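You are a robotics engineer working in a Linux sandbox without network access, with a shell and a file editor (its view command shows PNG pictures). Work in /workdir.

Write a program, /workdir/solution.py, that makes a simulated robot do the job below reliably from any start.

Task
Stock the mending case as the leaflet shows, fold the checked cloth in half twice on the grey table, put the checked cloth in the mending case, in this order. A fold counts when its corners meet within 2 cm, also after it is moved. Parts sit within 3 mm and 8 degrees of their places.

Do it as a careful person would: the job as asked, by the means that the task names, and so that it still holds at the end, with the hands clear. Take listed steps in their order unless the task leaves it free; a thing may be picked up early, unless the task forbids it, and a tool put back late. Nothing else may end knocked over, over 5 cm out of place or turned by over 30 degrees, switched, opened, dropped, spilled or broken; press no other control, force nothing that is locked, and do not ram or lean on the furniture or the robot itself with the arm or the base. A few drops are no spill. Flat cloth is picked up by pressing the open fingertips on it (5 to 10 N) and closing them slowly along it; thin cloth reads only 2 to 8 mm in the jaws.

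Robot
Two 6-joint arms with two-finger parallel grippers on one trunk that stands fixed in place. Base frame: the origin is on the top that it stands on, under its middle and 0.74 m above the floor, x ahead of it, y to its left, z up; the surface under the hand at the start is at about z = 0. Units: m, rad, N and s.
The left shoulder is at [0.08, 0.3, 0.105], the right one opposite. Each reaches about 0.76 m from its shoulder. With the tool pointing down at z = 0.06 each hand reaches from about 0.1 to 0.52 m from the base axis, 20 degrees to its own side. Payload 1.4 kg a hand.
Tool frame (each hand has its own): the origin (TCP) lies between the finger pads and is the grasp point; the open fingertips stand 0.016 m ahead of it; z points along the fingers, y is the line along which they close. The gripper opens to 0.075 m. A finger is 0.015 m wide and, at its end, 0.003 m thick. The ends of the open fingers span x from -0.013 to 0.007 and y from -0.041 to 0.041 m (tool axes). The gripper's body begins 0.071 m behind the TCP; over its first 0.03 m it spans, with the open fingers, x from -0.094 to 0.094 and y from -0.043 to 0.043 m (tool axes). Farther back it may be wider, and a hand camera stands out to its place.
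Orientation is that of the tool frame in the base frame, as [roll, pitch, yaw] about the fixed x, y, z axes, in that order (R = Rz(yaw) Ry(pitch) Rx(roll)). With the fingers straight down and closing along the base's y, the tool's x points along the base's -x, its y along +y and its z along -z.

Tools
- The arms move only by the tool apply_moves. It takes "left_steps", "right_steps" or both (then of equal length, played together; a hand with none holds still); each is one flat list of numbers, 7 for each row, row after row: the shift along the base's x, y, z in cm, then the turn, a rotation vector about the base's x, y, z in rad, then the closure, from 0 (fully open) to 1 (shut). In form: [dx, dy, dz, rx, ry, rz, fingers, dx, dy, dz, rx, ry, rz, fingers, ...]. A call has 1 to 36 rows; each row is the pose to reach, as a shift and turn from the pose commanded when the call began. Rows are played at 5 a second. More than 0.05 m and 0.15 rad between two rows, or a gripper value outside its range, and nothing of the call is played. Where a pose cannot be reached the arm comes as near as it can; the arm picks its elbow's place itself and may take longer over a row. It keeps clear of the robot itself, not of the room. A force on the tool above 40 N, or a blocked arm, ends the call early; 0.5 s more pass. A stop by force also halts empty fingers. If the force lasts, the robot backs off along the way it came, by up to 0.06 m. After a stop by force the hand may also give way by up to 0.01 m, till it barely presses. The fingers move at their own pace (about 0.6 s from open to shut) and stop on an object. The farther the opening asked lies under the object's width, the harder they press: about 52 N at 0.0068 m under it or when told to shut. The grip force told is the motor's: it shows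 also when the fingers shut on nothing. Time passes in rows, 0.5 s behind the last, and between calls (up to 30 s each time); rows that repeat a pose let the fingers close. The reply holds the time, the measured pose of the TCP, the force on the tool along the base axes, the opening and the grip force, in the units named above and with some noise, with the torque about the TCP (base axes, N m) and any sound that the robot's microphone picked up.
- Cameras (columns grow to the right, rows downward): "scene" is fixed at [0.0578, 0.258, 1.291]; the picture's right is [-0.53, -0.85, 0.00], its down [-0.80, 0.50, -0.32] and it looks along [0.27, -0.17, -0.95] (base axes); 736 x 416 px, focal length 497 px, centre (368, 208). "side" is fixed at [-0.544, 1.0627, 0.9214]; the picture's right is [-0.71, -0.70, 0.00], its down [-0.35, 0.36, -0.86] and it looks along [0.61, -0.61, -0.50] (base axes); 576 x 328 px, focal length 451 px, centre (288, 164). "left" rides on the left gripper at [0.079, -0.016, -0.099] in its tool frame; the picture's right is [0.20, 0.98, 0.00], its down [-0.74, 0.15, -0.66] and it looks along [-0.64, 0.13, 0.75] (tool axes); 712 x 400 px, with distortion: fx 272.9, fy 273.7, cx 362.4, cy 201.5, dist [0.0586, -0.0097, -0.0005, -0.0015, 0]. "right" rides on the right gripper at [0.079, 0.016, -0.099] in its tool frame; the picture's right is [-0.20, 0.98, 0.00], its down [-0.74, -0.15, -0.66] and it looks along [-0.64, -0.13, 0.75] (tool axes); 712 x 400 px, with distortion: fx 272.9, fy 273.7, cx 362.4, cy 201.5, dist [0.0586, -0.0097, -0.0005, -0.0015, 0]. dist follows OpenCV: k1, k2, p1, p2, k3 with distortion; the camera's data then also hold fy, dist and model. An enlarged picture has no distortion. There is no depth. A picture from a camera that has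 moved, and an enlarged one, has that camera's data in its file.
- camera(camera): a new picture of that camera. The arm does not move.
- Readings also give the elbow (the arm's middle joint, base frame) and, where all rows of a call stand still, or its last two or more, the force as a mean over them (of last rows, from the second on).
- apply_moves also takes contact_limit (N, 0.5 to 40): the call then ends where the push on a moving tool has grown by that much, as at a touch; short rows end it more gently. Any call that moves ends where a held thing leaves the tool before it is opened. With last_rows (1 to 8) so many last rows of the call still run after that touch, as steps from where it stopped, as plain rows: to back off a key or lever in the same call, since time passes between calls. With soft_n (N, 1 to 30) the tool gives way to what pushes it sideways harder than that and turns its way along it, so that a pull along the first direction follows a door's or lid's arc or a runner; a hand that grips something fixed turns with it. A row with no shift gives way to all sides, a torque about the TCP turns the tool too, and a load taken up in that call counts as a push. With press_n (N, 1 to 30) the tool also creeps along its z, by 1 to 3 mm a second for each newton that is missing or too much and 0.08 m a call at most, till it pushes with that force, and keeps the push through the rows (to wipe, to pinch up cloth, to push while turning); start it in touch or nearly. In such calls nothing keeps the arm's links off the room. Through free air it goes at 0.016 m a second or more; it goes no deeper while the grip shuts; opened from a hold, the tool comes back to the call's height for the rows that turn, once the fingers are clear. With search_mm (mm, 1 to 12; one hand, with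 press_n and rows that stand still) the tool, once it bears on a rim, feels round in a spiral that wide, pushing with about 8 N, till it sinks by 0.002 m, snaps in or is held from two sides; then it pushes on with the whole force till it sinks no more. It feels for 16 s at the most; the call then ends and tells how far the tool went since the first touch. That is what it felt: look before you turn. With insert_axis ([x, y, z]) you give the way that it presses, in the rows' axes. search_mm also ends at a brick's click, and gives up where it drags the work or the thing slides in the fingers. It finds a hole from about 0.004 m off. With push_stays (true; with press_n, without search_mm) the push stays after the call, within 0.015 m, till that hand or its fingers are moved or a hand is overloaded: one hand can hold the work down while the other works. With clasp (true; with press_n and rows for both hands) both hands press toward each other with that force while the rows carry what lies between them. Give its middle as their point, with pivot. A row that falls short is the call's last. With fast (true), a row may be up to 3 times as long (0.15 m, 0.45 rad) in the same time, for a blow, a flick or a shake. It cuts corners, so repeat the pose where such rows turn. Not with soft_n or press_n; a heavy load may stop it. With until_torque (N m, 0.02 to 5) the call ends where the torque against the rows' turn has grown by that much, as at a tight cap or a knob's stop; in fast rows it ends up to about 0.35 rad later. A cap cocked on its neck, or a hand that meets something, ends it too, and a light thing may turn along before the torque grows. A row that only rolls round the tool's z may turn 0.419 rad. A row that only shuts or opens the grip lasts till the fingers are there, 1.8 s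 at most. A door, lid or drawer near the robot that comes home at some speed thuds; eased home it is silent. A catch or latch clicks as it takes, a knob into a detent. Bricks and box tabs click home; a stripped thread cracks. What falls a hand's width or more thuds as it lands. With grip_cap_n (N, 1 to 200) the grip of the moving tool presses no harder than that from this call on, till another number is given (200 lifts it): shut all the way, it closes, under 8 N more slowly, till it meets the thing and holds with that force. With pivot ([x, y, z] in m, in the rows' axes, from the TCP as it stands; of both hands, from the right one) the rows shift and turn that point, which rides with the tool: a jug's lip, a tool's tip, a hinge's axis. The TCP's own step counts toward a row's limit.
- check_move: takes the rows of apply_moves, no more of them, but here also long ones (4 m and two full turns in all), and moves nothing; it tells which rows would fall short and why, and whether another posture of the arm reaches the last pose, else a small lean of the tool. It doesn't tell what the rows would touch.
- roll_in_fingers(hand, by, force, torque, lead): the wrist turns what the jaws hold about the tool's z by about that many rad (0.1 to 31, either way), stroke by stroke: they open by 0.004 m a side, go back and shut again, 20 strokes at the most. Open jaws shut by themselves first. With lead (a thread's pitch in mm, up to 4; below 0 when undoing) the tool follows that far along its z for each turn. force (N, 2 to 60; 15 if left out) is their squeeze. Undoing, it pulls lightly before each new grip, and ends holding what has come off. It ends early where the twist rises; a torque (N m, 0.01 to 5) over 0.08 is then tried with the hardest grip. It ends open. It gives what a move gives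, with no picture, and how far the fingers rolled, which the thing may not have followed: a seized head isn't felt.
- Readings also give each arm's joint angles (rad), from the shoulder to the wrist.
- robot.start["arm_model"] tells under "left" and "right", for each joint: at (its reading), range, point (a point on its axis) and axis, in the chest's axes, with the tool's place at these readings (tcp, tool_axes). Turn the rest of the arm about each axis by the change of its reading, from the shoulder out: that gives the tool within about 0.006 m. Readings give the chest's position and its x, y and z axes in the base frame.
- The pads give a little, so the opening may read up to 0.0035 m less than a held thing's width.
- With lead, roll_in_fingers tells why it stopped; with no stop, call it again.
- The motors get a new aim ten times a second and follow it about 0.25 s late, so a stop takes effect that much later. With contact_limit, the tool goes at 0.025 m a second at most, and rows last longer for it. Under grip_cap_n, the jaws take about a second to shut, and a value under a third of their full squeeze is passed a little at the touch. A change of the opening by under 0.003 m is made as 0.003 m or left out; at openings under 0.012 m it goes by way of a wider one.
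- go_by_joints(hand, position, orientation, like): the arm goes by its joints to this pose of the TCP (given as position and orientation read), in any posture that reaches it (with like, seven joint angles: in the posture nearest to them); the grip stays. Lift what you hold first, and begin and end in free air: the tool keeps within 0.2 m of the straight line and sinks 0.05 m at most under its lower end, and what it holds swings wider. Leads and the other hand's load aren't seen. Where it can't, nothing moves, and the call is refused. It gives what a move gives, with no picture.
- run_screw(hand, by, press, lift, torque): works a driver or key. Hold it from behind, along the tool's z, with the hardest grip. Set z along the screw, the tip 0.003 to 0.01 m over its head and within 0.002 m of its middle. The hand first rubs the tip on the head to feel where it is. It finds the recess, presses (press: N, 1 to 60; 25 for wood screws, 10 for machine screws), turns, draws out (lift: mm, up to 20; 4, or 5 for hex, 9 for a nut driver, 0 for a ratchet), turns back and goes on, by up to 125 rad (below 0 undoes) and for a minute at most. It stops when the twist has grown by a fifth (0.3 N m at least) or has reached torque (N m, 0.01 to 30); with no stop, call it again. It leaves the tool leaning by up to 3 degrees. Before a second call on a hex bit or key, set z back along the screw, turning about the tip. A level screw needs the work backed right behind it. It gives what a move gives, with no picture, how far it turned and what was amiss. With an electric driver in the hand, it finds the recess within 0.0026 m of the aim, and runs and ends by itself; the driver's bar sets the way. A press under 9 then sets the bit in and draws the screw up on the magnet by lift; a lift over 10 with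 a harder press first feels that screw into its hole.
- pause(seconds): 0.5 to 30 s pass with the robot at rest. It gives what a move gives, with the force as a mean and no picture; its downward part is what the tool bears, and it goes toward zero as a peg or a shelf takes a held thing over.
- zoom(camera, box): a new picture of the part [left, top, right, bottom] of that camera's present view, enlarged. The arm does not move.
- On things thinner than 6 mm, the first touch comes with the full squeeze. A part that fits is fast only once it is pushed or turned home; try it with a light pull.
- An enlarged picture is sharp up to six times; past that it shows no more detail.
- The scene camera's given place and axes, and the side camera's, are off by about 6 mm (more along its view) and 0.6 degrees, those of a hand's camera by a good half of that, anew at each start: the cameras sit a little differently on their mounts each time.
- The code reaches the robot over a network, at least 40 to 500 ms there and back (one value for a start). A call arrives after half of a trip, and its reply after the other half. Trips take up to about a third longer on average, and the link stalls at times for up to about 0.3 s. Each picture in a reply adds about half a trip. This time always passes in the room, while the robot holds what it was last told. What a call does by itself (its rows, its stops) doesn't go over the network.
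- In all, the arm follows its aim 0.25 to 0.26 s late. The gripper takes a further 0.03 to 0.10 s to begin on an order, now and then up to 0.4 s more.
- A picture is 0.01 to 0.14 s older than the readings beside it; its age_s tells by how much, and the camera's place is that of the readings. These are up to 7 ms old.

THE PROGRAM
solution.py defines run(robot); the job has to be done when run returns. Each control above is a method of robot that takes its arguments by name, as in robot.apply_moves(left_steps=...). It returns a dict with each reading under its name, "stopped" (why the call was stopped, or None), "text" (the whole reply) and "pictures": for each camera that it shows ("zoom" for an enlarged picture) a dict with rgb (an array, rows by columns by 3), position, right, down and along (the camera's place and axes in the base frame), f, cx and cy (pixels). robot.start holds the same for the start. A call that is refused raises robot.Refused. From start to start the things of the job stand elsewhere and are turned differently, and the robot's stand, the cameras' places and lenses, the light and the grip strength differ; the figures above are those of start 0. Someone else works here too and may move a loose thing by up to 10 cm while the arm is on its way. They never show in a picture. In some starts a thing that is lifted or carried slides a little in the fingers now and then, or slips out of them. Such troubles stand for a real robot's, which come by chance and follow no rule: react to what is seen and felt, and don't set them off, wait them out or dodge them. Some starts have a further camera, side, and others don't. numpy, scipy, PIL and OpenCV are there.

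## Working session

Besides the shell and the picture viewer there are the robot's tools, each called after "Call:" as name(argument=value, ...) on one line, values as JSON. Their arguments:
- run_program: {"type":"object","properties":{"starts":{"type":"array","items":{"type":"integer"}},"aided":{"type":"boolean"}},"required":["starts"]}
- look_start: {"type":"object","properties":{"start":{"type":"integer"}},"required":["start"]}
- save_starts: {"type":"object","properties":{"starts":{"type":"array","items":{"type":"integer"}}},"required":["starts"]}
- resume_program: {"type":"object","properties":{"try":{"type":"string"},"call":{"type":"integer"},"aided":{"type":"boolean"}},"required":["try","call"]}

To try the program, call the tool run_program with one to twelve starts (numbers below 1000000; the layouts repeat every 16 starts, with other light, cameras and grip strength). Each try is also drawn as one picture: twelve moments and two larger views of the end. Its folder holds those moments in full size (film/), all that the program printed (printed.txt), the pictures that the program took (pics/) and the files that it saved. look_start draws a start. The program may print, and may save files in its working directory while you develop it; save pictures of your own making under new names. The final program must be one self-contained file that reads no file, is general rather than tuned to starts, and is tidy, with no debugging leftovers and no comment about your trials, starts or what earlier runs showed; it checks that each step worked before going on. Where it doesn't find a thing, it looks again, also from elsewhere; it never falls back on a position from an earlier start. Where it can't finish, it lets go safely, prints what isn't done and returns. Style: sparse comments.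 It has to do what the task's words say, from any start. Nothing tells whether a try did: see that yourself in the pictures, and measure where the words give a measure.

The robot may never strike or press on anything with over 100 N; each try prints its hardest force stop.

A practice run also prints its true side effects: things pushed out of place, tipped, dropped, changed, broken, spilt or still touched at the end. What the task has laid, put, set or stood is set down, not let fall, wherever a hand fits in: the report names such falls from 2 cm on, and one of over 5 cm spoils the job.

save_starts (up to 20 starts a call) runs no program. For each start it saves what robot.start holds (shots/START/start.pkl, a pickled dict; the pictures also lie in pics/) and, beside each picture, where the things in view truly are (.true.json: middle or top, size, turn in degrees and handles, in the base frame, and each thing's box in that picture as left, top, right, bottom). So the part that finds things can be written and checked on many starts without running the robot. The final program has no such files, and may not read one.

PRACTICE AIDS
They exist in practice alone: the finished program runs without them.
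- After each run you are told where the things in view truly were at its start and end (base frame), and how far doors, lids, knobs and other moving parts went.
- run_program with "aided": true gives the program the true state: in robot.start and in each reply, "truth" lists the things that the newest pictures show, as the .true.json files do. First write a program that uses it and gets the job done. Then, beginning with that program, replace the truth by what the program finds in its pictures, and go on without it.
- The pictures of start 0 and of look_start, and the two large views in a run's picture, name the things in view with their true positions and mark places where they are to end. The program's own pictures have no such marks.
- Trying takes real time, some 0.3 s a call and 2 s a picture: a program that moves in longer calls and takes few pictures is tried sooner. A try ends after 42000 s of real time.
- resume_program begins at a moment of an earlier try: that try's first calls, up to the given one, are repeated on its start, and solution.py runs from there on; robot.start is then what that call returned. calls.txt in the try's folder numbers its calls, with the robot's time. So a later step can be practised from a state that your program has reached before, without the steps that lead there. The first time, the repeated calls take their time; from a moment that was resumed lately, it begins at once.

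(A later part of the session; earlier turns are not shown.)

```bash
cd /workdir && grep -n "CAMERA\|\.mount" src/*.py | head -20; grep -n "ground(" t*.py devlib.py mock.py | head -5; awk 'length>120{print FNR": "$0}' solution.py
```

```text
src/1_geometry.py:107:CAMERA = pose([.078, .017, -.0997], rot([-.5154, -.632, 1.6906]))
src/5_robot.py:68:        self.mount = self.given_mount = inverse(self.aim) @ self.camera.frame
src/5_robot.py:122:        screens = [apply(inverse(self.mount), corners) for corners in (*fingers, body)]
src/5_robot.py:123:        frame = self.tool @ self.mount
src/5_robot.py:126:        view.frame = self.tool @ self.mount
src/5_robot.py:271:        sight = place(self.mount) + np.outer(draw(*distances, count), self.mount[:3, :3] @ unit(Z - .33 * Y))
src/5_robot.py:277:        shares = self.camera.pixels(apply(inverse(tools @ self.mount), points)) / self.camera.size
src/5_robot.py:325:        self.offsets, self.mount, self.root = model(fit.x * doubt)
src/5_robot.py:438:            steepness = np.minimum(unit(place(tools @ arm.mount) - middle)[:, 2], .92)
src/6_stock.py:72:            covered = arm.sees(tools, sample) & (norm(sample - place(tools @ arm.mount)[:, None]) < .4)
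src/6_stock.py:82:        eyes = place(tools @ arm.mount)
src/6_stock.py:142:            costs += 3 * ~self.room.in_sight(part, place(tools @ arm.mount))
src/6_stock.py:289:            eye = apply(inverse(case), place(arm.tool @ arm.mount))
src/dev_hooks.py:18:                     case=rig.room.case, table=rig.room.table, leaflet=rig.room.leaflet, tool=arm and arm.tool, mount=arm and arm.mount, gap=arm and arm.gap, read=arm and arm.read_joints(),
419:     for corners, i, count in ((board, 3, 36), (board, 0, 12), (board, 2, 12), (tray, 0, 30), (tray, 1, 24), (tray, 2, 30)):
887:     fitted.merit = (abs(fit.fun[:-7]) < 1.2).sum() / max(view.shows(view.project(points[shown])).sum(), .45 * shown.sum())
894:     guess = best_guess(rough, part.name, flat(part.foot) + grid(span(reach, .002), span(reach, .002), [level]), part.axis)
924:         return fit.merit - (fit is not unmoved) * (.1 + .4 * norm(fit.axis - part.axis) + 10 * norm(flat(fit.middle - part.middle)))
1138:             if (self.clearance(way, held=self.held) >= needed)[gone > .004].all() and self.rig.allows({self: paced(way)}):
1176:         """The pose to command so that the soft joints press the fingertips down with this force, and push them aside."""
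1320:             rows[arm] = arm.aim_for(tools), np.repeat(np.broadcast_to(arm.opening if openings is None else openings, len(splits)), splits)
1500:     return part.middle + grid(*[[-1, 1]] * 3) * (abs(part.axis) * part.shape.height / 2 + part.shape.radius * .7 + spare)
1543:             if part.merit > .38 and not any(old.distance(part.middle) < .006 or doubtful and old.hides(part.middle[None], view.eye)
1550:         centre, radius = (self.fallen.foot, .1 + .03 * self.searches) if self.fallen else (apply(case, PARTS_MIDDLE), PARTS_SPREAD)
1583:         sure = [new for new in found if new.merit > (.42 if new is found[0] else .55) and (new.upright or new is found[0])]
1625:                       + [arm.clearance(tools, part.shape.width + closing, without=without) for closing in (0, spare / 2)], 0)
1641:             options = [(cost + seat_costs.get(lean, 50) + .02 / spare + self.failures * self.rig.random.uniform(0, 4), tool, spare)
1652:                 if arm.gets_to(backed(grasp, .05)) and self.rig.allows({arm: line(arm.goal, shifted(grasp, -.003 * Z), .01)}):
1732:         matrices = hand_down(heading(arm.outward(spot)) + turns, np.clip(standing_lean(held.axis), -most_lean, most_lean))
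1733:         tools = pose(spot + held.shape.resting_height(matrices @ (held.axis * [1, 0, 1])) * Z - matrices @ held.middle, matrices)
1743:         self.arm.quiver(line(self.arm.goal, shifted(self.arm.goal, -depth * Z), .001 if depth < .011 else .002, rows=6), 1.15)
1809:         ease = (np.minimum(room.distance(flat(spots) + .03 * Z), .06) - .5 * abs(norm(spots - flat(place(arm.root))) - .3)
1822:         arm.quiver(line(arm.goal, shifted(arm.tool, spot + (part.shape.resting_height(part.axis) - .003) * Z - part.middle), .002), 1)
1919:         return [(self.frame @ pose(0 * Z, rot(i * PI / 2 * Z)) @ pose(-self.size[i % 2] / 2 * X), *np.roll(self.size, i))
1975:     for outside, inside, step, turns in ((reach + .02, reach + .04, .002, span(.24, .06)), (.032, .06, .0008, span(.15, .025))):
1994:     evidence = cloth_evidence(views, corner + grid(steps, reach) @ [np.cross(across, Z), across], .08).reshape(len(steps), -1)
2052:         return pose(self.corners[arm], rot(-self.lags[arm] * Z)) @ at_tip(point + opening / 2 * turn @ self.onward, matrix)
2063:             corner = find_corner([arm.look(), overview], self.corners[arm], toward * self.onward, self.inward(arm), reach)
2081:             while not arm.reaches(np.array([self.tool(arm, self.FARTHEST, height) for height in (-.01, .02)]), .08).all():
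2112:             return arm.pressing(shifted(tool(arm, 0, gap), self.LEAD * self.onward), self.FORCE, self.PUSH * self.onward)
2121:         self.rig.play({arm: ([arm.pressing(tool(arm, 0, opening), self.FORCE * share) for share in (0, .3, .6, 1, 1)], None)
2145:         self.rig.carry({arm: [shifted(arm.goal, .02 * Z), shifted(arm.goal, .05 * Z - .06 * self.inward(arm))] for arm in self.arms})
2183:         self.rig.play({arm: ([self.tool(arm, short - .85 * gap, .008, 0, gap) for gap in gaps], gaps) for arm in self.arms})
2187:         self.rig.play({arm: ([arm.pressing(self.tool(arm, short - .014 + height / 3, height), force) for height, force in
2188:                               ((.016, 0), (.012, 1), (.008, 2), (.004, 3), (.002, 4), (.002, 4), (.002, 0), (.01, 0))], None) for arm in self.arms})
2292:         self.rig.play({arm: ([self.tool(arm, onward + gap / 2, .01, self.TILT, -gap) for gap in gaps], gaps) for arm in self.arms})
2306: TOW_PATH = [(.11, -.015), (.07, -.01), (.035, -.005), (0, 0), (-.055, .018), (-.102, -.008), (-.106, -.055), (-.086, -.095)]
2354:         for part, detour in product(turn * np.array([1, .75, .5, 0]), np.outer([0, .014, .04], abs(turn) * (X + .6 * Y))):
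2359:                 choices += [(left_over + abs(ahead - lead) / 2, dict(zip(rig.arms, middle + ahead * X + np.outer([.12, -.12], across))),
2437:             # Where the case is near, the strip lies aslant, so that the right hand reaches it and lands clear of the case.
2458:         peak = min(self.sheet.corners(), key=lambda corner: norm(place(corner) - self.peak)) @ pose(0 * Z, rot(PI / 4 * Z))
```

```bash
cd /workdir && sed -n '1316,1322p;1541,1552p;1622,1626p;1638,1643p;1730,1735p;1820,1823p;920,925p' solution.py; grep -n "linear_sum" *.py x/*.py | head
```

```text
def fit_held(view, part, hinge, carried):
    """A held part, as little moved as the view allows."""
    def credit(fit):
        return fit.merit - (fit is not unmoved) * (.1 + .4 * norm(fit.axis - part.axis) + 10 * norm(flat(fit.middle - part.middle)))

        for arm, (_, openings) in plans.items():
            tools = [tool for ends in zip(ways[arm], ways[arm][1:], splits) for tool in line(*ends[:2], 1, PI, ends[2])]
            if np.isnan(backward(arm.root, np.array(tools))).any():
                raise Trouble(f'the {arm.side} arm is too short')
            rows[arm] = arm.aim_for(tools), np.repeat(np.broadcast_to(arm.opening if openings is None else openings, len(splits)), splits)
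        for some in np.array_split(np.arange(count), -(-count // 24)):
            steps = {}
        for part in self.detect(view, self.spots[near]) if near.any() else ():
            doubtful = part.name in THREADS or any(old.name == part.name for old in self.room.parts)
            if part.merit > .38 and not any(old.distance(part.middle) < .006 or doubtful and old.hides(part.middle[None], view.eye)
                                            for old in self.room.parts):
                self.room.parts.append(part)

    def search(self):
        """Look where least has been seen, in turn with the scene camera and with the hand."""
        arm, case = self.arm, self.room.case
        centre, radius = (self.fallen.foot, .1 + .03 * self.searches) if self.fallen else (apply(case, PARTS_MIDDLE), PARTS_SPREAD)
        interest = (self.unseen + .01) * np.exp(-norm((self.spots - centre) / radius) ** 4)
        sample = self.rig.random.choice(self.spots, 300, p=interest / interest.sum())
        tools = pose(point - matrices @ PINCH, matrices)
        room = np.min([arm.clearance(each, part.shape.width + spare, without=without)
                       for each in (tools, backed(tools, .025), backed(tools, .05), shifted(tools, .04 * Z))]
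                      + [arm.clearance(tools, part.shape.width + closing, without=without) for closing in (0, spare / 2)], 0)
        strain = np.nan_to_num(np.maximum(-.62 - backward(arm.root, tools)[:, 2], 0))
        for all_leans in (np.arange(-.5, .81, .1), np.arange(-.55, 1, .025)):
            _, leans, costs = self.holds(Part(part.name, self.seat(part.name)), all_leans, .008, part)
            seat_costs = dict(zip(leans[::-1], costs[::-1]))
            options = [(cost + seat_costs.get(lean, 50) + .02 / spare + self.failures * self.rig.random.uniform(0, 4), tool, spare)
                       for spare in (.028, .016) for tool, lean, cost in zip(*self.holds(part, all_leans, spare, part))]
            for _, tool, spare in sorted(options, key=lambda option: option[0]):
        arm, held = self.arm, self.arm.held
        turns = span(2, .05)
        matrices = hand_down(heading(arm.outward(spot)) + turns, np.clip(standing_lean(held.axis), -most_lean, most_lean))
        tools = pose(spot + held.shape.resting_height(matrices @ (held.axis * [1, 0, 1])) * Z - matrices @ held.middle, matrices)
        room = np.min([arm.clearance(each, held.shape.width + .008)
                       for each in (tools, backed(tools, .025), backed(tools, .05), shifted(tools, .04 * Z))], 0)
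        part = arm.held.moved(arm.tool)
        spot = room.grounded(part.middle)
        arm.quiver(line(arm.goal, shifted(arm.tool, spot + (part.shape.resting_height(part.axis) - .003) * Z - part.middle), .002), 1)
        part = self.release()
solution.py:8:from scipy.optimize import least_squares, linear_sum_assignment
```

```bash
cd /workdir && cat > e.py <<'E'
from ed import *
sub('1_geometry.py',"least_squares, linear_sum_assignment","least_squares")
sub('1_geometry.py',"rot([-.5154, -.632, 1.6906]))\n","rot([-.5154, -.632, 1.6906]))  #D\n")
sub('2_vision.py','''    def ground(self, pixels, height):
        slopes = (pixels + .5 - self.centre) / self.focal
        rays = slopes @ self.frame[:3, :2].T + self.frame[:3, 2]
        return self.eye + rays * (height - self.eye[2]) / np.minimum(rays[..., 2:], -1e-3)

''','')
sub('4_parts.py',"        return fit.merit - (fit is not unmoved) * (.1 + .4 * norm(fit.axis - part.axis) + 10 * norm(flat(fit.middle - part.middle)))\n",
"        change = .4 * norm(fit.axis - part.axis) + 10 * norm(flat(fit.middle - part.middle))\n        return fit.merit - (fit is not unmoved) * (.1 + change)\n")
sub('5_robot.py',"            rows[arm] = arm.aim_for(tools), np.repeat(np.broadcast_to(arm.opening if openings is None else openings, len(splits)), splits)\n",
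"            openings = np.broadcast_to(arm.opening if openings is None else openings, len(splits))\n            rows[arm] = arm.aim_for(tools), np.repeat(openings, splits)\n")
sub('6_stock.py','''            if part.merit > .38 and not any(old.distance(part.middle) < .006 or doubtful and old.hides(part.middle[None], view.eye)
                                            for old in self.room.parts):
''','''            mistaken = any(old.distance(part.middle) < .006 or doubtful and old.hides(part.middle[None], view.eye)
                           for old in self.room.parts)
            if part.merit > .38 and not mistaken:
''')
sub('6_stock.py',"        centre, radius = (self.fallen.foot, .1 + .03 * self.searches) if self.fallen else (apply(case, PARTS_MIDDLE), PARTS_SPREAD)\n",
"        centre, radius = apply(case, PARTS_MIDDLE), PARTS_SPREAD\n        if self.fallen:\n            centre, radius = self.fallen.foot, .1 + .03 * self.searches\n")
sub('6_stock.py','''            options = [(cost + seat_costs.get(lean, 50) + .02 / spare + self.failures * self.rig.random.uniform(0, 4), tool, spare)
''','''            whim = partial(self.rig.random.uniform, 0, 4 * self.failures)
            options = [(cost + seat_costs.get(lean, 50) + .02 / spare + whim(), tool, spare)
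''')
sub('6_stock.py',"        tools = pose(spot + held.shape.resting_height(matrices @ (held.axis * [1, 0, 1])) * Z - matrices @ held.middle, matrices)\n",
"        heights = held.shape.resting_height(matrices @ (held.axis * [1, 0, 1]))\n        tools = pose(spot + heights * Z - matrices @ held.middle, matrices)\n")
sub('6_stock.py',"        arm.quiver(line(arm.goal, shifted(arm.tool, spot + (part.shape.resting_height(part.axis) - .003) * Z - part.middle), .002), 1)\n",
"        rest = spot + (part.shape.resting_height(part.axis) - .003) * Z\n        arm.quiver(line(arm.goal, shifted(arm.tool, rest - part.middle), .002), 1)\n")
sub('7_cloth.py',"    for outside, inside, step, turns in ((reach + .02, reach + .04, .002, span(.24, .06)), (.032, .06, .0008, span(.15, .025))):\n",
"    coarse, fine = (reach + .02, reach + .04, .002, span(.24, .06)), (.032, .06, .0008, span(.15, .025))\n    for outside, inside, step, turns in (coarse, fine):\n")
sub('7_cloth.py',".05 * Z - .06 * self.inward(arm))] for arm in self.arms})",".05 * Z - .06 * self.inward(arm))]\n                        for arm in self.arms})")
sub('7_cloth.py','''        self.rig.play({arm: ([arm.pressing(self.tool(arm, short - .014 + height / 3, height), force) for height, force in
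                              ((.016, 0), (.012, 1), (.008, 2), (.004, 3), (.002, 4), (.002, 4), (.002, 0), (.01, 0))], None) for arm in self.arms})
''','''        pat = (.016, 0), (.012, 1), (.008, 2), (.004, 3), (.002, 4), (.002, 4), (.002, 0), (.01, 0)
        self.rig.play({arm: ([arm.pressing(self.tool(arm, short - .014 + height / 3, height), force)
                              for height, force in pat], None) for arm in self.arms})
''')
sub('7_cloth.py',"self.TILT, -gap) for gap in gaps], gaps) for arm in self.arms})","self.TILT, -gap) for gap in gaps], gaps)\n                       for arm in self.arms})")
sub('7_cloth.py','''                choices += [(left_over + abs(ahead - lead) / 2, dict(zip(rig.arms, middle + ahead * X + np.outer([.12, -.12], across))),
                             drift, part) for ahead in span(.06 if long.all() else .03, .03)]
''','''                pair = middle + np.outer([.12, -.12], across)
                choices += [(left_over + abs(ahead - lead) / 2, dict(zip(rig.arms, pair + ahead * X)), drift, part)
                            for ahead in span(.06 if long.all() else .03, .03)]
''')
sub('8_run.py','''        if folder.sheet.folds(.025, .85) != 2:
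            faults.append('the corners of the folded cloth may not meet within 2 cm')
''','''        if folder.sheet.folds() != 2:
            faults.append('the cloth has not stayed folded')
''')
E
python3 e.py && python3 build.py final && python3 lint.py 126 && cp solution.py old/solution_194.py
```

```text
2586 lines
dev? 2586 print('Not done: ' + '; '.join(faults) if faults else 'Done.')
```

Call:
run_program(starts=[600,601,602,603,604,605,606,607,608,609,610,611])

```text
start 600: the program ran to its end; ended at 1247 s after 757 calls; force stops 0; side effects: none; picture: runs/194_start600/film.png
truly, at the start (base frame, m): cotton spool middle [0.224, -0.436, 0.017], turned 161.0 degrees; cotton spool middle [0.141, -0.548, 0.017], turned 29.0 degrees; cotton spool middle [0.245, -0.538, 0.017], turned 99.0 degrees; cotton spool middle [0.599, -0.375, 0.017], turned 159.0 degrees; cotton spool middle [0.349, -0.529, 0.017], turned -36.0 degrees; pin pot middle [0.399, -0.422, 0.013], turned 82.0 degrees; thimble middle [0.494, -0.403, 0.011], turned -43.0 degrees; needle tube middle [0.197, -0.478, 0.031], turned 24.0 degrees; tape measure middle [0.031, -0.447, 0.008], turned 172.0 degrees; checked cloth middle [0.335, 0.129, 0.001], its own corners [[0.145, 0.28, 0.002], [0.186, -0.051, 0.001], [0.516, -0.016, 0.001], [0.475, 0.315, 0.001]], 100% lying open; grey table top [0.298, -0.02, 0.0], turned -90.0 degrees; mending case top [0.391, -0.242, 0.005], turned -90.0 degrees; mending kit leaflet middle [0.611, 0.156, 0.143], turned -86.0 degrees; mending case middle [0.348, -0.242, 0.017], turned -90.0 degrees
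truly, at the end (base frame, m): cotton spool middle [0.212, -0.152, 0.028], turned -81.0 degrees; cotton spool middle [0.211, -0.196, 0.028], turned 114.0 degrees; cotton spool middle [0.211, -0.242, 0.028], turned 144.0 degrees; cotton spool middle [0.21, -0.287, 0.028], turned 95.0 degrees; cotton spool middle [0.21, -0.332, 0.028], turned 35.0 degrees; pin pot middle [0.252, -0.257, 0.018], turned -161.0 degrees; thimble middle [0.254, -0.152, 0.022], turned -13.0 degrees; needle tube middle [0.253, -0.2, 0.036], turned 110.0 degrees; tape measure middle [0.252, -0.326, 0.013], turned -71.0 degrees; checked cloth middle [0.403, -0.244, 0.01], its own corners [[0.329, -0.164, 0.018], [0.326, -0.168, 0.006], [0.328, -0.161, 0.006], [0.327, -0.155, 0.018]], 28% lying open; grey table top [0.298, -0.02, 0.0], turned -90.0 degrees; mending case top [0.391, -0.242, 0.005], turned -90.0 degrees; mending case middle [0.348, -0.242, 0.017], turned -90.0 degrees; mending kit leaflet middle [0.611, 0.156, 0.143], turned -86.0 degrees
Done.

start 601: the program ran to its end; ended at 1135 s after 670 calls; force stops 0; side effects: none; picture: runs/194_start601/film.png
truly, at the start (base frame, m): cotton spool middle [0.367, -0.557, 0.017], turned -92.0 degrees; cotton spool middle [0.422, -0.606, 0.017], turned 103.0 degrees; cotton spool middle [0.454, -0.67, 0.017], turned 170.0 degrees; cotton spool middle [0.14, -0.508, 0.017], turned 2.0 degrees; cotton spool middle [0.188, -0.489, 0.017], turned 12.0 degrees; pin pot middle [0.661, -0.443, 0.013], turned 84.0 degrees; thimble middle [0.395, -0.515, 0.011], turned 91.0 degrees; needle tube middle [0.45, -0.559, 0.031], turned -173.0 degrees; tape measure middle [0.298, -0.525, 0.008], turned -175.0 degrees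; checked cloth middle [0.336, 0.042, 0.001], its own corners [[0.105, 0.118, 0.002], [0.256, -0.179, 0.001], [0.555, -0.034, 0.001], [0.404, 0.264, 0.001]], 100% lying open; grey table top [0.348, -0.12, 0.0], turned -90.0 degrees; mending case top [0.441, -0.342, 0.005], turned -90.0 degrees; mending kit leaflet middle [0.66, 0.069, 0.143], turned -92.0 degrees; mending case middle [0.398, -0.342, 0.017], turned -90.0 degrees
truly, at the end (base frame, m): cotton spool middle [0.262, -0.252, 0.028], turned -51.0 degrees; cotton spool middle [0.261, -0.297, 0.028], turned -148.0 degrees; cotton spool middle [0.262, -0.342, 0.028], turned 165.0 degrees; cotton spool middle [0.261, -0.387, 0.028], turned 69.0 degrees; cotton spool middle [0.262, -0.432, 0.028], turned 30.0 degrees; pin pot middle [0.303, -0.359, 0.018], turned 71.0 degrees; thimble middle [0.303, -0.251, 0.022], turned 52.0 degrees; needle tube middle [0.303, -0.3, 0.036], turned -140.0 degrees; tape measure middle [0.302, -0.426, 0.013], turned -142.0 degrees; checked cloth middle [0.455, -0.34, 0.009], its own corners [[0.384, -0.265, 0.017], [0.373, -0.267, 0.006], [0.377, -0.253, 0.006], [0.382, -0.251, 0.018]], 28% lying open; grey table top [0.348, -0.12, 0.0], turned -90.0 degrees; mending case top [0.442, -0.342, 0.005], turned -90.0 degrees; mending kit leaflet middle [0.66, 0.069, 0.143], turned -92.0 degrees; mending case middle [0.399, -0.342, 0.017], turned -90.0 degrees
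Done.

start 602: the program ran to its end; ended at 1065 s after 675 calls; force stops 0; side effects: none; picture: runs/194_start602/film.png
truly, at the start (base frame, m): cotton spool middle [0.123, -0.439, 0.017], turned -124.0 degrees; cotton spool middle [0.41, -0.429, 0.017], turned -116.0 degrees; cotton spool middle [0.235, -0.405, 0.017], turned 1.0 degrees; cotton spool middle [0.623, -0.323, 0.017], turned -165.0 degrees; cotton spool middle [0.309, -0.442, 0.017], turned -82.0 degrees; pin pot middle [0.337, -0.519, 0.013], turned -90.0 degrees; thimble middle [0.503, -0.441, 0.011], turned 87.0 degrees; needle tube middle [0.338, -0.589, 0.031], turned 54.0 degrees; tape measure middle [0.554, -0.508, 0.008], turned -115.0 degrees; checked cloth middle [0.332, 0.099, 0.001], its own corners [[0.164, 0.275, 0.002], [0.159, -0.059, 0.001], [0.492, -0.07, 0.001], [0.496, 0.264, 0.001]], 100% lying open; grey table top [0.348, -0.02, 0.0], turned -90.0 degrees; mending case top [0.441, -0.242, 0.005], turned -90.0 degrees; mending kit leaflet middle [0.666, 0.09, 0.143], turned -88.0 degrees; mending case middle [0.398, -0.242, 0.017], turned -90.0 degrees
truly, at the end (base frame, m): cotton spool middle [0.261, -0.152, 0.028], turned 53.0 degrees; cotton spool middle [0.262, -0.197, 0.028], turned -37.0 degrees; cotton spool middle [0.262, -0.242, 0.028], turned 25.0 degrees; cotton spool middle [0.262, -0.287, 0.028], turned -96.0 degrees; cotton spool middle [0.261, -0.331, 0.028], turned -60.0 degrees; pin pot middle [0.302, -0.257, 0.018], turned -60.0 degrees; thimble middle [0.304, -0.152, 0.022], turned 122.0 degrees; needle tube middle [0.303, -0.199, 0.036], turned 44.0 degrees; tape measure middle [0.303, -0.326, 0.013], turned -98.0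 degrees; checked cloth middle [0.449, -0.248, 0.009], its own corners [[0.369, -0.173, 0.02], [0.376, -0.162, 0.006], [0.381, -0.156, 0.007], [0.374, -0.169, 0.015]], 27% lying open; grey table top [0.348, -0.02, 0.0], turned -90.0 degrees; mending case top [0.441, -0.242, 0.005], turned -90.0 degrees
Done.

start 603: the program ran to its end; ended at 1106 s after 655 calls; force stops 0; side effects: none; picture: runs/194_start603/film.png
truly, at the start (base frame, m): cotton spool middle [0.531, -0.618, 0.017], turned 7.0 degrees; cotton spool middle [0.054, -0.442, 0.017], turned -139.0 degrees; cotton spool middle [0.25, -0.578, 0.017], turned -179.0 degrees; cotton spool middle [0.106, -0.578, 0.017], turned 72.0 degrees; cotton spool middle [0.043, -0.569, 0.017], turned -162.0 degrees; pin pot middle [0.345, -0.66, 0.013], turned -10.0 degrees; thimble middle [0.105, -0.484, 0.011], turned 62.0 degrees; needle tube middle [0.322, -0.599, 0.031], turned 141.0 degrees; tape measure middle [0.41, -0.603, 0.008], turned 149.0 degrees; checked cloth middle [0.322, -0.073, 0.001], its own corners [[0.147, 0.096, 0.002], [0.156, -0.238, 0.001], [0.489, -0.235, 0.001], [0.479, 0.099, 0.001]], 100% lying open; grey table top [0.298, -0.17, 0.0], turned -90.0 degrees; mending case top [0.391, -0.392, 0.005], turned -90.0 degrees; mending case middle [0.348, -0.392, 0.017], turned -90.0 degrees; mending kit leaflet middle [0.611, -0.036, 0.143], turned -88.0 degrees
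truly, at the end (base frame, m): cotton spool middle [0.211, -0.302, 0.028], turned -30.0 degrees; cotton spool middle [0.212, -0.347, 0.028], turned 53.0 degrees; cotton spool middle [0.21, -0.392, 0.028], turned -172.0 degrees; cotton spool middle [0.212, -0.437, 0.028], turned 156.0 degrees; cotton spool middle [0.212, -0.482, 0.028], turned -85.0 degrees; pin pot middle [0.253, -0.408, 0.018], turned 41.0 degrees; thimble middle [0.254, -0.302, 0.022], turned 140.0 degrees; needle tube middle [0.254, -0.35, 0.036], turned 176.0 degrees; tape measure middle [0.251, -0.475, 0.013], turned -102.0 degrees; checked cloth middle [0.396, -0.394, 0.01], its own corners [[0.312, -0.331, 0.017], [0.32, -0.312, 0.006], [0.323, -0.305, 0.007], [0.324, -0.312, 0.014]], 28% lying open; grey table top [0.298, -0.17, 0.0], turned -90.0 degrees; mending case top [0.391, -0.392, 0.005], turned -90.0 degrees; mending kit leaflet middle [0.611, -0.036, 0.143], turned -88.0 degrees; mending case middle [0.348, -0.392, 0.017], turned -90.0 degrees
Done.

start 604: the program ran to its end; ended at 1043 s after 703 calls; force stops 0; side effects: none; picture: runs/194_start604/film.png
truly, at the start (base frame, m): cotton spool middle [0.262, -0.296, 0.017], turned -46.0 degrees; cotton spool middle [0.373, -0.397, 0.017], turned -142.0 degrees; cotton spool middle [0.579, -0.356, 0.017], turned -25.0 degrees; cotton spool middle [0.436, -0.303, 0.017], turned 135.0 degrees; pin pot middle [0.485, -0.388, 0.013], turned 57.0 degrees; thimble middle [0.306, -0.489, 0.011], turned -143.0 degrees; needle tube middle [0.636, -0.378, 0.031], turned 104.0 degrees; tape measure middle [0.141, -0.214, 0.008], turned 153.0 degrees; checked cloth middle [0.353, 0.18, 0.001], its own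 corners [[0.157, 0.325, 0.002], [0.21, -0.005, 0.001], [0.539, 0.041, 0.001], [0.487, 0.37, 0.001]], 100% lying open; grey table top [0.348, 0.08, 0.0], turned -90.0 degrees; mending case top [0.441, -0.142, 0.005], turned -90.0 degrees; mending case middle [0.398, -0.142, 0.017], turned -90.0 degrees; mending kit leaflet middle [0.664, 0.196, 0.143], turned -93.0 degrees
truly, at the end (base frame, m): cotton spool middle [0.261, -0.052, 0.028], turned -12.0 degrees; cotton spool middle [0.261, -0.097, 0.028], turned -57.0 degrees; cotton spool middle [0.261, -0.141, 0.028], turned -125.0 degrees; cotton spool middle [0.261, -0.187, 0.028], turned -19.0 degrees; cotton spool middle [0.261, -0.232, 0.028], turned -167.0 degrees; pin pot middle [0.302, -0.158, 0.018], turned 69.0 degrees; thimble middle [0.303, -0.051, 0.022], turned -11.0 degrees; needle tube middle [0.303, -0.1, 0.036], turned 150.0 degrees; tape measure middle [0.301, -0.226, 0.013], turned 151.0 degrees; checked cloth middle [0.46, -0.148, 0.009], its own corners [[0.391, -0.065, 0.02], [0.389, -0.066, 0.006], [0.391, -0.06, 0.006], [0.393, -0.055, 0.017]], 27% lying open; grey table top [0.348, 0.08, 0.0], turned -90.0 degrees; mending case top [0.441, -0.142, 0.005], turned -90.0 degrees; mending case middle [0.398, -0.142, 0.017], turned -90.0 degrees
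Done.

start 605: the program ran to its end; ended at 1158 s after 705 calls; force stops 0; side effects: none; picture: runs/194_start605/film.png
truly, at the start (base frame, m): cotton spool middle [0.056, -0.473, 0.017], turned -27.0 degrees; cotton spool middle [0.288, -0.62, 0.017], turned 107.0 degrees; cotton spool middle [0.468, -0.498, 0.017], turned 150.0 degrees; cotton spool middle [0.14, -0.47, 0.017], turned 128.0 degrees; cotton spool middle [0.198, -0.545, 0.017], turned -156.0 degrees; pin pot middle [0.396, -0.567, 0.013], turned 113.0 degrees; thimble middle [0.585, -0.343, 0.011], turned 150.0 degrees; needle tube middle [0.487, -0.581, 0.031], turned -117.0 degrees; tape measure middle [0.256, -0.475, 0.008], turned 70.0 degrees; checked cloth middle [0.334, 0.066, 0.001], its own corners [[0.168, 0.244, 0.002], [0.159, -0.089, 0.001], [0.491, -0.105, 0.001], [0.5, 0.229, 0.001]], 100% lying open; grey table top [0.298, -0.07, 0.0], turned -90.0 degrees; mending case top [0.391, -0.292, 0.005], turned -90.0 degrees; mending kit leaflet middle [0.613, 0.055, 0.143], turned -87.0 degrees
truly, at the end (base frame, m): cotton spool middle [0.211, -0.201, 0.028], turned 83.0 degrees; cotton spool middle [0.211, -0.247, 0.028], turned 158.0 degrees; cotton spool middle [0.211, -0.292, 0.028], turned 120.0 degrees; cotton spool middle [0.211, -0.337, 0.028], turned 115.0 degrees; cotton spool middle [0.212, -0.382, 0.028], turned -85.0 degrees; pin pot middle [0.252, -0.308, 0.018], turned 143.0 degrees; thimble middle [0.254, -0.202, 0.022], turned 170.0 degrees; needle tube middle [0.253, -0.25, 0.036], turned -86.0 degrees; tape measure middle [0.251, -0.376, 0.013], turned 97.0 degrees; checked cloth middle [0.399, -0.285, 0.009], its own corners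 [[0.311, -0.215, 0.02], [0.325, -0.209, 0.006], [0.329, -0.197, 0.006], [0.328, -0.196, 0.012]], 28% lying open; grey table top [0.298, -0.07, 0.0], turned -90.0 degrees; mending case top [0.391, -0.292, 0.005], turned -90.0 degrees; mending case middle [0.348, -0.292, 0.017], turned -90.0 degrees; mending kit leaflet middle [0.613, 0.055, 0.143], turned -87.0 degrees
Done.

start 606: the program ran to its end; ended at 1156 s after 677 calls; force stops 0; side effects: none; picture: runs/194_start606/film.png
truly, at the start (base frame, m): cotton spool middle [0.465, -0.314, 0.017], turned 29.0 degrees; cotton spool middle [0.592, -0.308, 0.017], turned -33.0 degrees; cotton spool middle [0.27, -0.454, 0.017], turned 60.0 degrees; cotton spool middle [0.146, -0.342, 0.017], turned 137.0 degrees; cotton spool middle [0.273, -0.372, 0.017], turned 65.0 degrees; pin pot middle [0.342, -0.43, 0.013], turned 57.0 degrees; thimble middle [0.162, -0.124, 0.011], turned 9.0 degrees; needle tube middle [0.473, -0.396, 0.031], turned -18.0 degrees; tape measure middle [0.331, -0.327, 0.008], turned -177.0 degrees; checked cloth middle [0.369, 0.211, 0.001], its own corners [[0.194, 0.38, 0.002], [0.203, 0.046, 0.001], [0.536, 0.049, 0.001], [0.526, 0.383, 0.001]], 100% lying open; grey table top [0.348, 0.08, 0.0], turned -90.0 degrees; mending case top [0.441, -0.142, 0.005], turned -90.0 degrees; mending case middle [0.398, -0.142, 0.017], turned -90.0 degrees; mending kit leaflet middle [0.674, 0.284, 0.143], turned -91.0 degrees
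truly, at the end (base frame, m): cotton spool middle [0.261, -0.052, 0.028], turned 107.0 degrees; cotton spool middle [0.261, -0.097, 0.028], turned 41.0 degrees; cotton spool middle [0.262, -0.142, 0.028], turned 74.0 degrees; cotton spool middle [0.261, -0.187, 0.028], turned -145.0 degrees; cotton spool middle [0.262, -0.232, 0.028], turned 102.0 degrees; pin pot middle [0.303, -0.158, 0.018], turned 83.0 degrees; thimble middle [0.303, -0.052, 0.022], turned -45.0 degrees; needle tube middle [0.303, -0.1, 0.036], turned 35.0 degrees; tape measure middle [0.301, -0.227, 0.013], turned -163.0 degrees; checked cloth middle [0.442, -0.147, 0.01], its own corners [[0.362, -0.076, 0.018], [0.36, -0.071, 0.006], [0.36, -0.068, 0.008], [0.366, -0.069, 0.017]], 27% lying open; grey table top [0.348, 0.08, 0.0], turned -90.0 degrees; mending case top [0.441, -0.142, 0.005], turned -90.0 degrees; mending case middle [0.398, -0.142, 0.017], turned -90.0 degrees; mending kit leaflet middle [0.674, 0.284, 0.143], turned -91.0 degrees
Done.

start 607: the program ran to its end; ended at 1054 s after 686 calls; force stops 0; side effects: none; picture: runs/194_start607/film.png
truly, at the start (base frame, m): cotton spool middle [0.34, -0.462, 0.017], turned 42.0 degrees; cotton spool middle [0.438, -0.356, 0.017], turned 110.0 degrees; cotton spool middle [0.577, -0.315, 0.017], turned -36.0 degrees; cotton spool middle [0.215, -0.371, 0.017], turned 172.0 degrees; cotton spool middle [0.581, -0.475, 0.017], turned 101.0 degrees; pin pot middle [0.191, -0.281, 0.013], turned -2.0 degrees; thimble middle [0.186, -0.18, 0.011], turned -105.0 degrees; needle tube middle [0.269, -0.467, 0.031], turned -115.0 degrees; tape measure middle [0.149, -0.461, 0.008], turned -81.0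 degrees; checked cloth middle [0.335, 0.195, 0.001], its own corners [[0.136, 0.335, 0.002], [0.197, 0.007, 0.001], [0.525, 0.061, 0.001], [0.464, 0.389, 0.001]], 100% lying open; grey table top [0.348, 0.08, 0.0], turned -90.0 degrees; mending case top [0.441, -0.142, 0.005], turned -90.0 degrees; mending case middle [0.398, -0.142, 0.017], turned -90.0 degrees; mending kit leaflet middle [0.659, 0.2, 0.143], turned -88.0 degrees
truly, at the end (base frame, m): cotton spool middle [0.261, -0.051, 0.028], turned 146.0 degrees; cotton spool middle [0.261, -0.096, 0.028], turned -169.0 degrees; cotton spool middle [0.261, -0.142, 0.028], turned -23.0 degrees; cotton spool middle [0.261, -0.187, 0.028], turned -136.0 degrees; cotton spool middle [0.261, -0.231, 0.028], turned 114.0 degrees; pin pot middle [0.302, -0.157, 0.018], turned 27.0 degrees; thimble middle [0.303, -0.052, 0.022], turned -153.0 degrees; needle tube middle [0.302, -0.1, 0.036], turned -61.0 degrees; tape measure middle [0.302, -0.226, 0.013], turned -68.0 degrees; checked cloth middle [0.455, -0.162, 0.01], its own corners [[0.377, -0.09, 0.018], [0.377, -0.082, 0.006], [0.382, -0.074, 0.007], [0.377, -0.087, 0.017]], 28% lying open; grey table top [0.348, 0.08, 0.0], turned -90.0 degrees; mending case top [0.441, -0.142, 0.005], turned -90.0 degrees; mending case middle [0.398, -0.142, 0.017], turned -90.0 degrees
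Done.

start 608: the program ran to its end; ended at 963 s after 687 calls; force stops 0; side effects: none; picture: runs/194_start608/film.png
truly, at the start (base frame, m): cotton spool middle [0.608, -0.289, 0.017], turned -85.0 degrees; cotton spool middle [0.57, -0.341, 0.017], turned -99.0 degrees; cotton spool middle [0.171, -0.197, 0.017], turned 55.0 degrees; cotton spool middle [0.337, -0.315, 0.017], turned 88.0 degrees; cotton spool middle [0.617, -0.213, 0.017], turned -111.0 degrees; pin pot middle [0.293, -0.381, 0.013], turned 149.0 degrees; thimble middle [0.333, -0.47, 0.011], turned -112.0 degrees; needle tube middle [0.398, -0.299, 0.031], turned 33.0 degrees; tape measure middle [0.475, -0.467, 0.008], turned -158.0 degrees; checked cloth middle [0.386, 0.232, 0.001], its own corners [[0.227, 0.417, 0.002], [0.205, 0.084, 0.001], [0.536, 0.055, 0.001], [0.559, 0.388, 0.001]], 100% lying open; grey table top [0.348, 0.08, 0.0], turned -90.0 degrees; mending case top [0.441, -0.142, 0.005], turned -90.0 degrees; mending case middle [0.398, -0.142, 0.017], turned -90.0 degrees; mending kit leaflet middle [0.647, 0.203, 0.143], turned -90.0 degrees
truly, at the end (base frame, m): cotton spool middle [0.261, -0.052, 0.028], turned -14.0 degrees; cotton spool middle [0.261, -0.097, 0.028], turned -25.0 degrees; cotton spool middle [0.261, -0.142, 0.028], turned 35.0 degrees; cotton spool middle [0.261, -0.187, 0.028], turned 92.0 degrees; cotton spool middle [0.261, -0.232, 0.028], turned -132.0 degrees; pin pot middle [0.302, -0.157, 0.018], turned 171.0 degrees; thimble middle [0.302, -0.052, 0.022], turned -114.0 degrees; needle tube middle [0.303, -0.1, 0.036], turned 72.0 degrees; tape measure middle [0.302, -0.226, 0.013], turned -167.0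 degrees; checked cloth middle [0.448, -0.16, 0.012], its own corners [[0.363, -0.083, 0.011], [0.358, -0.111, 0.006], [0.361, -0.111, 0.008], [0.361, -0.085, 0.011]], 25% lying open; grey table top [0.348, 0.08, 0.0], turned -90.0 degrees; mending case top [0.441, -0.142, 0.005], turned -90.0 degrees; mending case middle [0.398, -0.142, 0.017], turned -90.0 degrees
Done.

start 609: the program ran to its end; ended at 1092 s after 681 calls; force stops 0; side effects: none; picture: runs/194_start609/film.png
truly, at the start (base frame, m): cotton spool middle [0.13, -0.549, 0.017], turned 121.0 degrees; cotton spool middle [0.202, -0.575, 0.017], turned -163.0 degrees; cotton spool middle [0.37, -0.457, 0.017], turned -91.0 degrees; cotton spool middle [0.022, -0.419, 0.017], turned 75.0 degrees; cotton spool middle [0.473, -0.537, 0.017], turned 107.0 degrees; pin pot middle [0.28, -0.479, 0.013], turned 41.0 degrees; thimble middle [0.557, -0.437, 0.011], turned 62.0 degrees; needle tube middle [0.431, -0.588, 0.031], turned 64.0 degrees; tape measure middle [0.617, -0.387, 0.008], turned 70.0 degrees; checked cloth middle [0.334, 0.078, 0.001], its own corners [[0.124, 0.201, 0.002], [0.21, -0.121, 0.001], [0.533, -0.041, 0.001], [0.446, 0.281, 0.001]], 100% lying open; grey table top [0.298, -0.07, 0.0], turned -90.0 degrees; mending case top [0.391, -0.292, 0.005], turned -90.0 degrees; mending case middle [0.348, -0.292, 0.017], turned -90.0 degrees; mending kit leaflet middle [0.614, 0.014, 0.143], turned -91.0 degrees
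truly, at the end (base frame, m): cotton spool middle [0.211, -0.202, 0.028], turned -165.0 degrees; cotton spool middle [0.211, -0.246, 0.028], turned -38.0 degrees; cotton spool middle [0.211, -0.292, 0.028], turned -84.0 degrees; cotton spool middle [0.211, -0.337, 0.028], turned 168.0 degrees; cotton spool middle [0.211, -0.382, 0.028], turned 151.0 degrees; pin pot middle [0.252, -0.307, 0.018], turned 76.0 degrees; thimble middle [0.253, -0.201, 0.022], turned 68.0 degrees; needle tube middle [0.253, -0.25, 0.036], turned 98.0 degrees; tape measure middle [0.253, -0.375, 0.013], turned 102.0 degrees; checked cloth middle [0.406, -0.297, 0.009], its own corners [[0.342, -0.213, 0.018], [0.338, -0.21, 0.006], [0.343, -0.201, 0.006], [0.343, -0.205, 0.016]], 28% lying open; grey table top [0.298, -0.07, 0.0], turned -90.0 degrees; mending case top [0.391, -0.292, 0.005], turned -90.0 degrees
Done.

start 610: the program ran to its end; ended at 1271 s after 659 calls; force stops 0; side effects: none; picture: runs/194_start610/film.png
truly, at the start (base frame, m): cotton spool middle [0.306, -0.59, 0.017], turned 42.0 degrees; cotton spool middle [0.118, -0.582, 0.017], turned -128.0 degrees; cotton spool middle [0.396, -0.587, 0.017], turned -150.0 degrees; cotton spool middle [-0.015, -0.398, 0.017], turned 23.0 degrees; cotton spool middle [0.114, -0.524, 0.017], turned 66.0 degrees; pin pot middle [0.403, -0.642, 0.013], turned 72.0 degrees; thimble middle [0.24, -0.616, 0.011], turned 137.0 degrees; needle tube middle [0.537, -0.478, 0.031], turned -17.0 degrees; tape measure middle [0.127, -0.659, 0.008], turned 171.0 degrees; checked cloth middle [0.277, -0.04, 0.001], its own corners [[0.059, 0.07, 0.002], [0.166, -0.246, 0.001], [0.483, -0.146, 0.001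], [0.377, 0.17, 0.001]], 100% lying open; grey table top [0.298, -0.17, 0.0], turned -90.0 degrees; mending case top [0.391, -0.392, 0.005], turned -90.0 degrees; mending case middle [0.348, -0.392, 0.017], turned -90.0 degrees; mending kit leaflet middle [0.613, -0.023, 0.143], turned -88.0 degrees
truly, at the end (base frame, m): cotton spool middle [0.211, -0.302, 0.028], turned 163.0 degrees; cotton spool middle [0.211, -0.347, 0.028], turned 17.0 degrees; cotton spool middle [0.211, -0.392, 0.028], turned -152.0 degrees; cotton spool middle [0.211, -0.437, 0.028], turned -161.0 degrees; cotton spool middle [0.211, -0.482, 0.028], turned 121.0 degrees; pin pot middle [0.253, -0.408, 0.018], turned 105.0 degrees; thimble middle [0.253, -0.301, 0.022], turned -161.0 degrees; needle tube middle [0.253, -0.35, 0.036], turned -26.0 degrees; tape measure middle [0.253, -0.476, 0.013], turned 156.0 degrees; checked cloth middle [0.417, -0.403, 0.01], its own corners [[0.352, -0.313, 0.026], [0.337, -0.334, 0.006], [0.336, -0.33, 0.007], [0.348, -0.307, 0.013]], 27% lying open; grey table top [0.298, -0.17, 0.0], turned -90.0 degrees; mending case top [0.391, -0.392, 0.005], turned -90.0 degrees; mending case middle [0.348, -0.392, 0.017], turned -90.0 degrees; mending kit leaflet middle [0.613, -0.023, 0.143], turned -88.0 degrees
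Done.

start 611: the program ran to its end; ended at 1002 s after 642 calls; force stops 0; side effects: none; picture: runs/194_start611/film.png
truly, at the start (base frame, m): cotton spool middle [0.429, -0.584, 0.017], turned 102.0 degrees; cotton spool middle [0.557, -0.492, 0.017], turned -61.0 degrees; cotton spool middle [0.473, -0.566, 0.017], turned -85.0 degrees; cotton spool middle [-0.007, -0.446, 0.017], turned 120.0 degrees; cotton spool middle [0.31, -0.71, 0.017], turned 102.0 degrees; pin pot middle [0.603, -0.441, 0.013], turned -161.0 degrees; thimble middle [0.214, -0.69, 0.011], turned 23.0 degrees; needle tube middle [0.584, -0.56, 0.031], turned -131.0 degrees; tape measure middle [0.243, -0.606, 0.008], turned 13.0 degrees; checked cloth middle [0.323, -0.017, 0.001], its own corners [[0.105, 0.092, 0.002], [0.213, -0.224, 0.001], [0.529, -0.122, 0.001], [0.421, 0.194, 0.001]], 100% lying open; grey table top [0.298, -0.17, 0.0], turned -90.0 degrees; mending case top [0.391, -0.392, 0.005], turned -90.0 degrees; mending kit leaflet middle [0.614, 0.011, 0.143], turned -91.0 degrees; mending case middle [0.348, -0.392, 0.017], turned -90.0 degrees
truly, at the end (base frame, m): cotton spool middle [0.212, -0.302, 0.028], turned -143.0 degrees; cotton spool middle [0.211, -0.347, 0.028], turned -122.0 degrees; cotton spool middle [0.211, -0.392, 0.028], turned -125.0 degrees; cotton spool middle [0.211, -0.437, 0.028], turned 171.0 degrees; cotton spool middle [0.211, -0.482, 0.028], turned 58.0 degrees; pin pot middle [0.253, -0.408, 0.018], turned -132.0 degrees; thimble middle [0.253, -0.302, 0.022], turned 119.0 degrees; needle tube middle [0.253, -0.35, 0.036], turned -141.0 degrees; tape measure middle [0.253, -0.477, 0.013], turned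 -79.0 degrees; checked cloth middle [0.41, -0.393, 0.01], its own corners [[0.341, -0.309, 0.017], [0.341, -0.311, 0.006], [0.344, -0.304, 0.007], [0.342, -0.299, 0.016]], 28% lying open; grey table top [0.298, -0.17, 0.0], turned -90.0 degrees; mending case top [0.391, -0.392, 0.005], turned -90.0 degrees; mending case middle [0.348, -0.392, 0.017], turned -90.0 degrees
Done.
```

```bash
cd /workdir && cat > score.py <<'E'
"""score.py : corner distances of the unaided tries, from finals.txt (start, then 12 numbers in mm)"""
import numpy as np,sys
for l in open('finals.txt'):
    if not l.strip() or (sys.argv[1:] and not l.startswith(sys.argv[1])): continue
    k,*v=l.split(); C=np.array(v[:12],float).reshape(4,3); D=C[:,None]-C; d=np.linalg.norm(D,axis=-1); f=np.linalg.norm(D[...,:2],axis=-1)
    print(k,'3D %.1f'%d.max(),'flat %.1f'%f.max(),'| 01 %.0f 32 %.0f 03 %.0f 12 %.0f 02 %.0f 13 %.0f'%(d[0,1],d[3,2],d[0,3],d[1,2],d[0,2],d[1,3]),'| c0-c1',D[0,1],'c3-c2',D[3,2],'c2-c1',D[2,1],'OK' if d.max()<=20 else 'FAIL',*v[12:])
E
cat > finals.txt <<'E'
194/600 329 -164 18 326 -168 6 328 -161 6 327 -155 18
194/601 384 -265 17 373 -267 6 377 -253 6 382 -251 18
194/602 369 -173 20 376 -162 6 381 -156 7 374 -169 15
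194/603 312 -331 17 320 -312 6 323 -305 7 324 -312 14
194/604 391 -65 20 389 -66 6 391 -60 6 393 -55 17
194/605 311 -215 20 325 -209 6 329 -197 6 328 -196 12
194/606 362 -76 18 360 -71 6 360 -68 8 366 -69 17
194/607 377 -90 18 377 -82 6 382 -74 7 377 -87 17
194/608 363 -83 11 358 -111 6 361 -111 8 361 -85 11
194/609 342 -213 18 338 -210 6 343 -201 6 343 -205 16
194/610 352 -313 26 337 -334 6 336 -330 7 348 -307 13
194/611 341 -309 17 341 -311 6 344 -304 7 342 -299 16
E
python3 score.py
```

```text
194/600 3D 17.7 flat 13.0 | 01 13 32 13 03 9 12 7 02 12 13 18 | c0-c1 [ 3.  4. 12.] c3-c2 [-1.  6. 12.] c2-c1 [2. 7. 0.] OK
194/601 3D 21.9 flat 18.4 | 01 16 32 13 03 14 12 15 02 18 13 22 | c0-c1 [11.  2. 11.] c3-c2 [ 5.  2. 12.] c2-c1 [ 4. 14.  0.] FAIL
194/602 3D 24.5 flat 20.8 | 01 19 32 17 03 8 12 8 02 25 13 12 | c0-c1 [ -7. -11.  14.] c3-c2 [ -7. -13.   8.] c2-c1 [5. 6. 1.] FAIL
194/603 3D 29.9 flat 28.2 | 01 23 32 10 03 23 12 8 02 30 13 9 | c0-c1 [ -8. -19.  11.] c3-c2 [ 1. -7.  7.] c2-c1 [3. 7. 1.] FAIL
194/604 3D 16.1 flat 11.7 | 01 14 32 12 03 11 12 6 02 15 13 16 | c0-c1 [ 2.  1. 14.] c3-c2 [ 2.  5. 11.] c2-c1 [2. 6. 0.] OK
194/605 3D 29.1 flat 25.5 | 01 21 32 6 03 27 12 13 02 29 13 15 | c0-c1 [-14.  -6.  14.] c3-c2 [-1.  1.  6.] c2-c1 [ 4. 12.  0.] FAIL
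194/606 3D 13.2 flat 8.2 | 01 13 32 11 03 8 12 4 02 13 13 13 | c0-c1 [ 2. -5. 12.] c3-c2 [ 6. -1.  9.] c2-c1 [0. 3. 2.] OK
194/607 3D 20.0 flat 16.8 | 01 14 32 17 03 3 12 9 02 20 13 12 | c0-c1 [ 0. -8. 12.] c3-c2 [ -5. -13.  10.] c2-c1 [5. 8. 1.] FAIL
194/608 3D 28.9 flat 28.4 | 01 29 32 26 03 3 12 4 02 28 13 27 | c0-c1 [ 5. 28.  5.] c3-c2 [ 0. 26.  3.] c2-c1 [3. 0. 2.] FAIL
194/609 3D 17.0 flat 12.0 | 01 13 32 11 03 8 12 10 02 17 13 12 | c0-c1 [ 4. -3. 12.] c3-c2 [ 0. -4. 10.] c2-c1 [5. 9. 0.] OK
194/610 3D 32.6 flat 29.2 | 01 33 32 27 03 15 12 4 02 30 13 30 | c0-c1 [15. 21. 20.] c3-c2 [12. 23.  6.] c2-c1 [-1.  4.  1.] FAIL
194/611 3D 15.7 flat 12.0 | 01 11 32 10 03 10 12 8 02 12 13 16 | c0-c1 [ 0.  2. 11.] c3-c2 [-2.  5.  9.] c2-c1 [3. 7. 1.] OK
```

```bash
cd /workdir; cat t85.py; for s in 603 605 608 610; do echo $s; ls runs/194_start$s/pics | grep png | tail -52 | tr '\n' ' ' | sed 's/.png//g'; echo; done; tail -3 runs/194_start603/calls.txt | cut -c1-200
```

```text
import sys,glob,cv2,numpy as np
run=sys.argv[1]; ims=[]
for n in sys.argv[2:]:
    f=glob.glob(f'runs/{run}/pics/{int(n):03d}_*.png')[0]; im=cv2.resize(cv2.imread(f),(534,300)); cv2.putText(im,n,(5,18),0,.6,(0,255,255),1); ims.append(im)
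while len(ims)%3: ims.append(0*ims[0])
cv2.imwrite('v/a.png',np.vstack([np.hstack(ims[i:i+3]) for i in range(0,len(ims),3)]))
603
482_zoom 483_zoom 488_zoom 489_zoom 494_zoom 497_zoom 500_zoom 517_zoom 528_zoom 529_zoom 530_zoom 543_zoom 544_zoom 545_zoom 547_zoom 548_zoom 549_zoom 566_zoom 583_zoom 594_zoom 595_zoom 596_zoom 604_zoom 608_zoom 609_zoom 614_zoom 615_zoom 616_zoom 617_zoom 620_zoom 621_zoom 622_zoom 632_zoom 633_zoom 647_zoom 651_zoom 665_zoom 666_zoom 670_zoom 675_zoom 677_zoom 679_zoom 681_zoom 683_zoom 685_zoom 687_zoom 689_zoom 691_zoom 698_zoom 699_zoom 710_zoom 711_zoom 
605
593_zoom 594_zoom 597_zoom 600_zoom 610_zoom 611_zoom 612_zoom 621_zoom 625_zoom 626_zoom 630_zoom 631_zoom 632_zoom 633_zoom 636_zoom 637_zoom 638_zoom 641_zoom 642_zoom 643_zoom 654_zoom 655_zoom 667_zoom 668_zoom 671_zoom 675_zoom 678_zoom 690_zoom 691_zoom 695_zoom 698_zoom 699_zoom 706_zoom 711_zoom 713_zoom 715_zoom 717_zoom 719_zoom 721_zoom 723_zoom 725_zoom 727_zoom 734_zoom 735_zoom 738_zoom 742_zoom 743_zoom 753_zoom 754_zoom 758_zoom 761_zoom 762_zoom 
608
500_zoom 506_zoom 509_zoom 527_zoom 530_zoom 533_zoom 545_zoom 546_zoom 547_zoom 561_zoom 562_zoom 563_zoom 565_zoom 566_zoom 567_zoom 584_zoom 602_zoom 620_zoom 631_zoom 632_zoom 633_zoom 641_zoom 646_zoom 647_zoom 651_zoom 652_zoom 653_zoom 654_zoom 657_zoom 658_zoom 659_zoom 662_zoom 663_zoom 664_zoom 675_zoom 676_zoom 688_zoom 691_zoom 703_zoom 704_zoom 712_zoom 717_zoom 719_zoom 721_zoom 723_zoom 725_zoom 727_zoom 730_zoom 732_zoom 734_zoom 740_zoom 741_zoom 
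610
500_zoom 501_zoom 507_zoom 508_zoom 513_zoom 516_zoom 533_zoom 543_zoom 544_zoom 545_zoom 558_zoom 559_zoom 560_zoom 562_zoom 563_zoom 564_zoom 580_zoom 598_zoom 608_zoom 609_zoom 610_zoom 619_zoom 623_zoom 624_zoom 628_zoom 629_zoom 630_zoom 631_zoom 635_zoom 636_zoom 637_zoom 640_zoom 641_zoom 642_zoom 653_zoom 654_zoom 667_zoom 670_zoom 685_zoom 686_zoom 690_zoom 695_zoom 697_zoom 699_zoom 702_zoom 704_zoom 706_zoom 708_zoom 710_zoom 712_zoom 718_zoom 719_zoom 
653 1105.2 s apply_moves
654 1105.4 s zoom
655 1105.9 s zoom
```

```bash
cd /workdir && cat runs/194_start603/pics/633_zoom.json; cat > t173.py <<'E'
import sys,glob,cv2,numpy as np
rows=[]; W=int(sys.argv[1]); H=W*9//16
for spec in sys.argv[2:]:
    run,ns=spec.split(':'); ims=[]
    for n in ns.split(','):
        f=glob.glob(f'runs/{run.replace("/","_start")}/pics/{int(n):03d}_*.png')[0]; im=cv2.resize(cv2.imread(f),(W,H),interpolation=cv2.INTER_AREA); cv2.putText(im,run+' '+n,(5,18),0,.5,(0,255,255),1); ims.append(im)
    rows.append(np.hstack(ims))
cv2.imwrite('v/a.png',np.vstack(rows))
E
python3 t173.py 450 194/603:622,633,647,711 194/605:643,655,668,762 194/608:664,676,691,741 194/610:642,654,670,719
```

```text
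{"position": [0.2985, -0.2081, 0.173], "right": [-0.9929, -0.0486, 0.1092], "down": [0.0799, 0.4088, 0.9091], "along": [-0.0889, 0.9113, -0.402], "f": 279.7, "cx": 358.0, "cy": 200.0, "age_s": 0.02}
```

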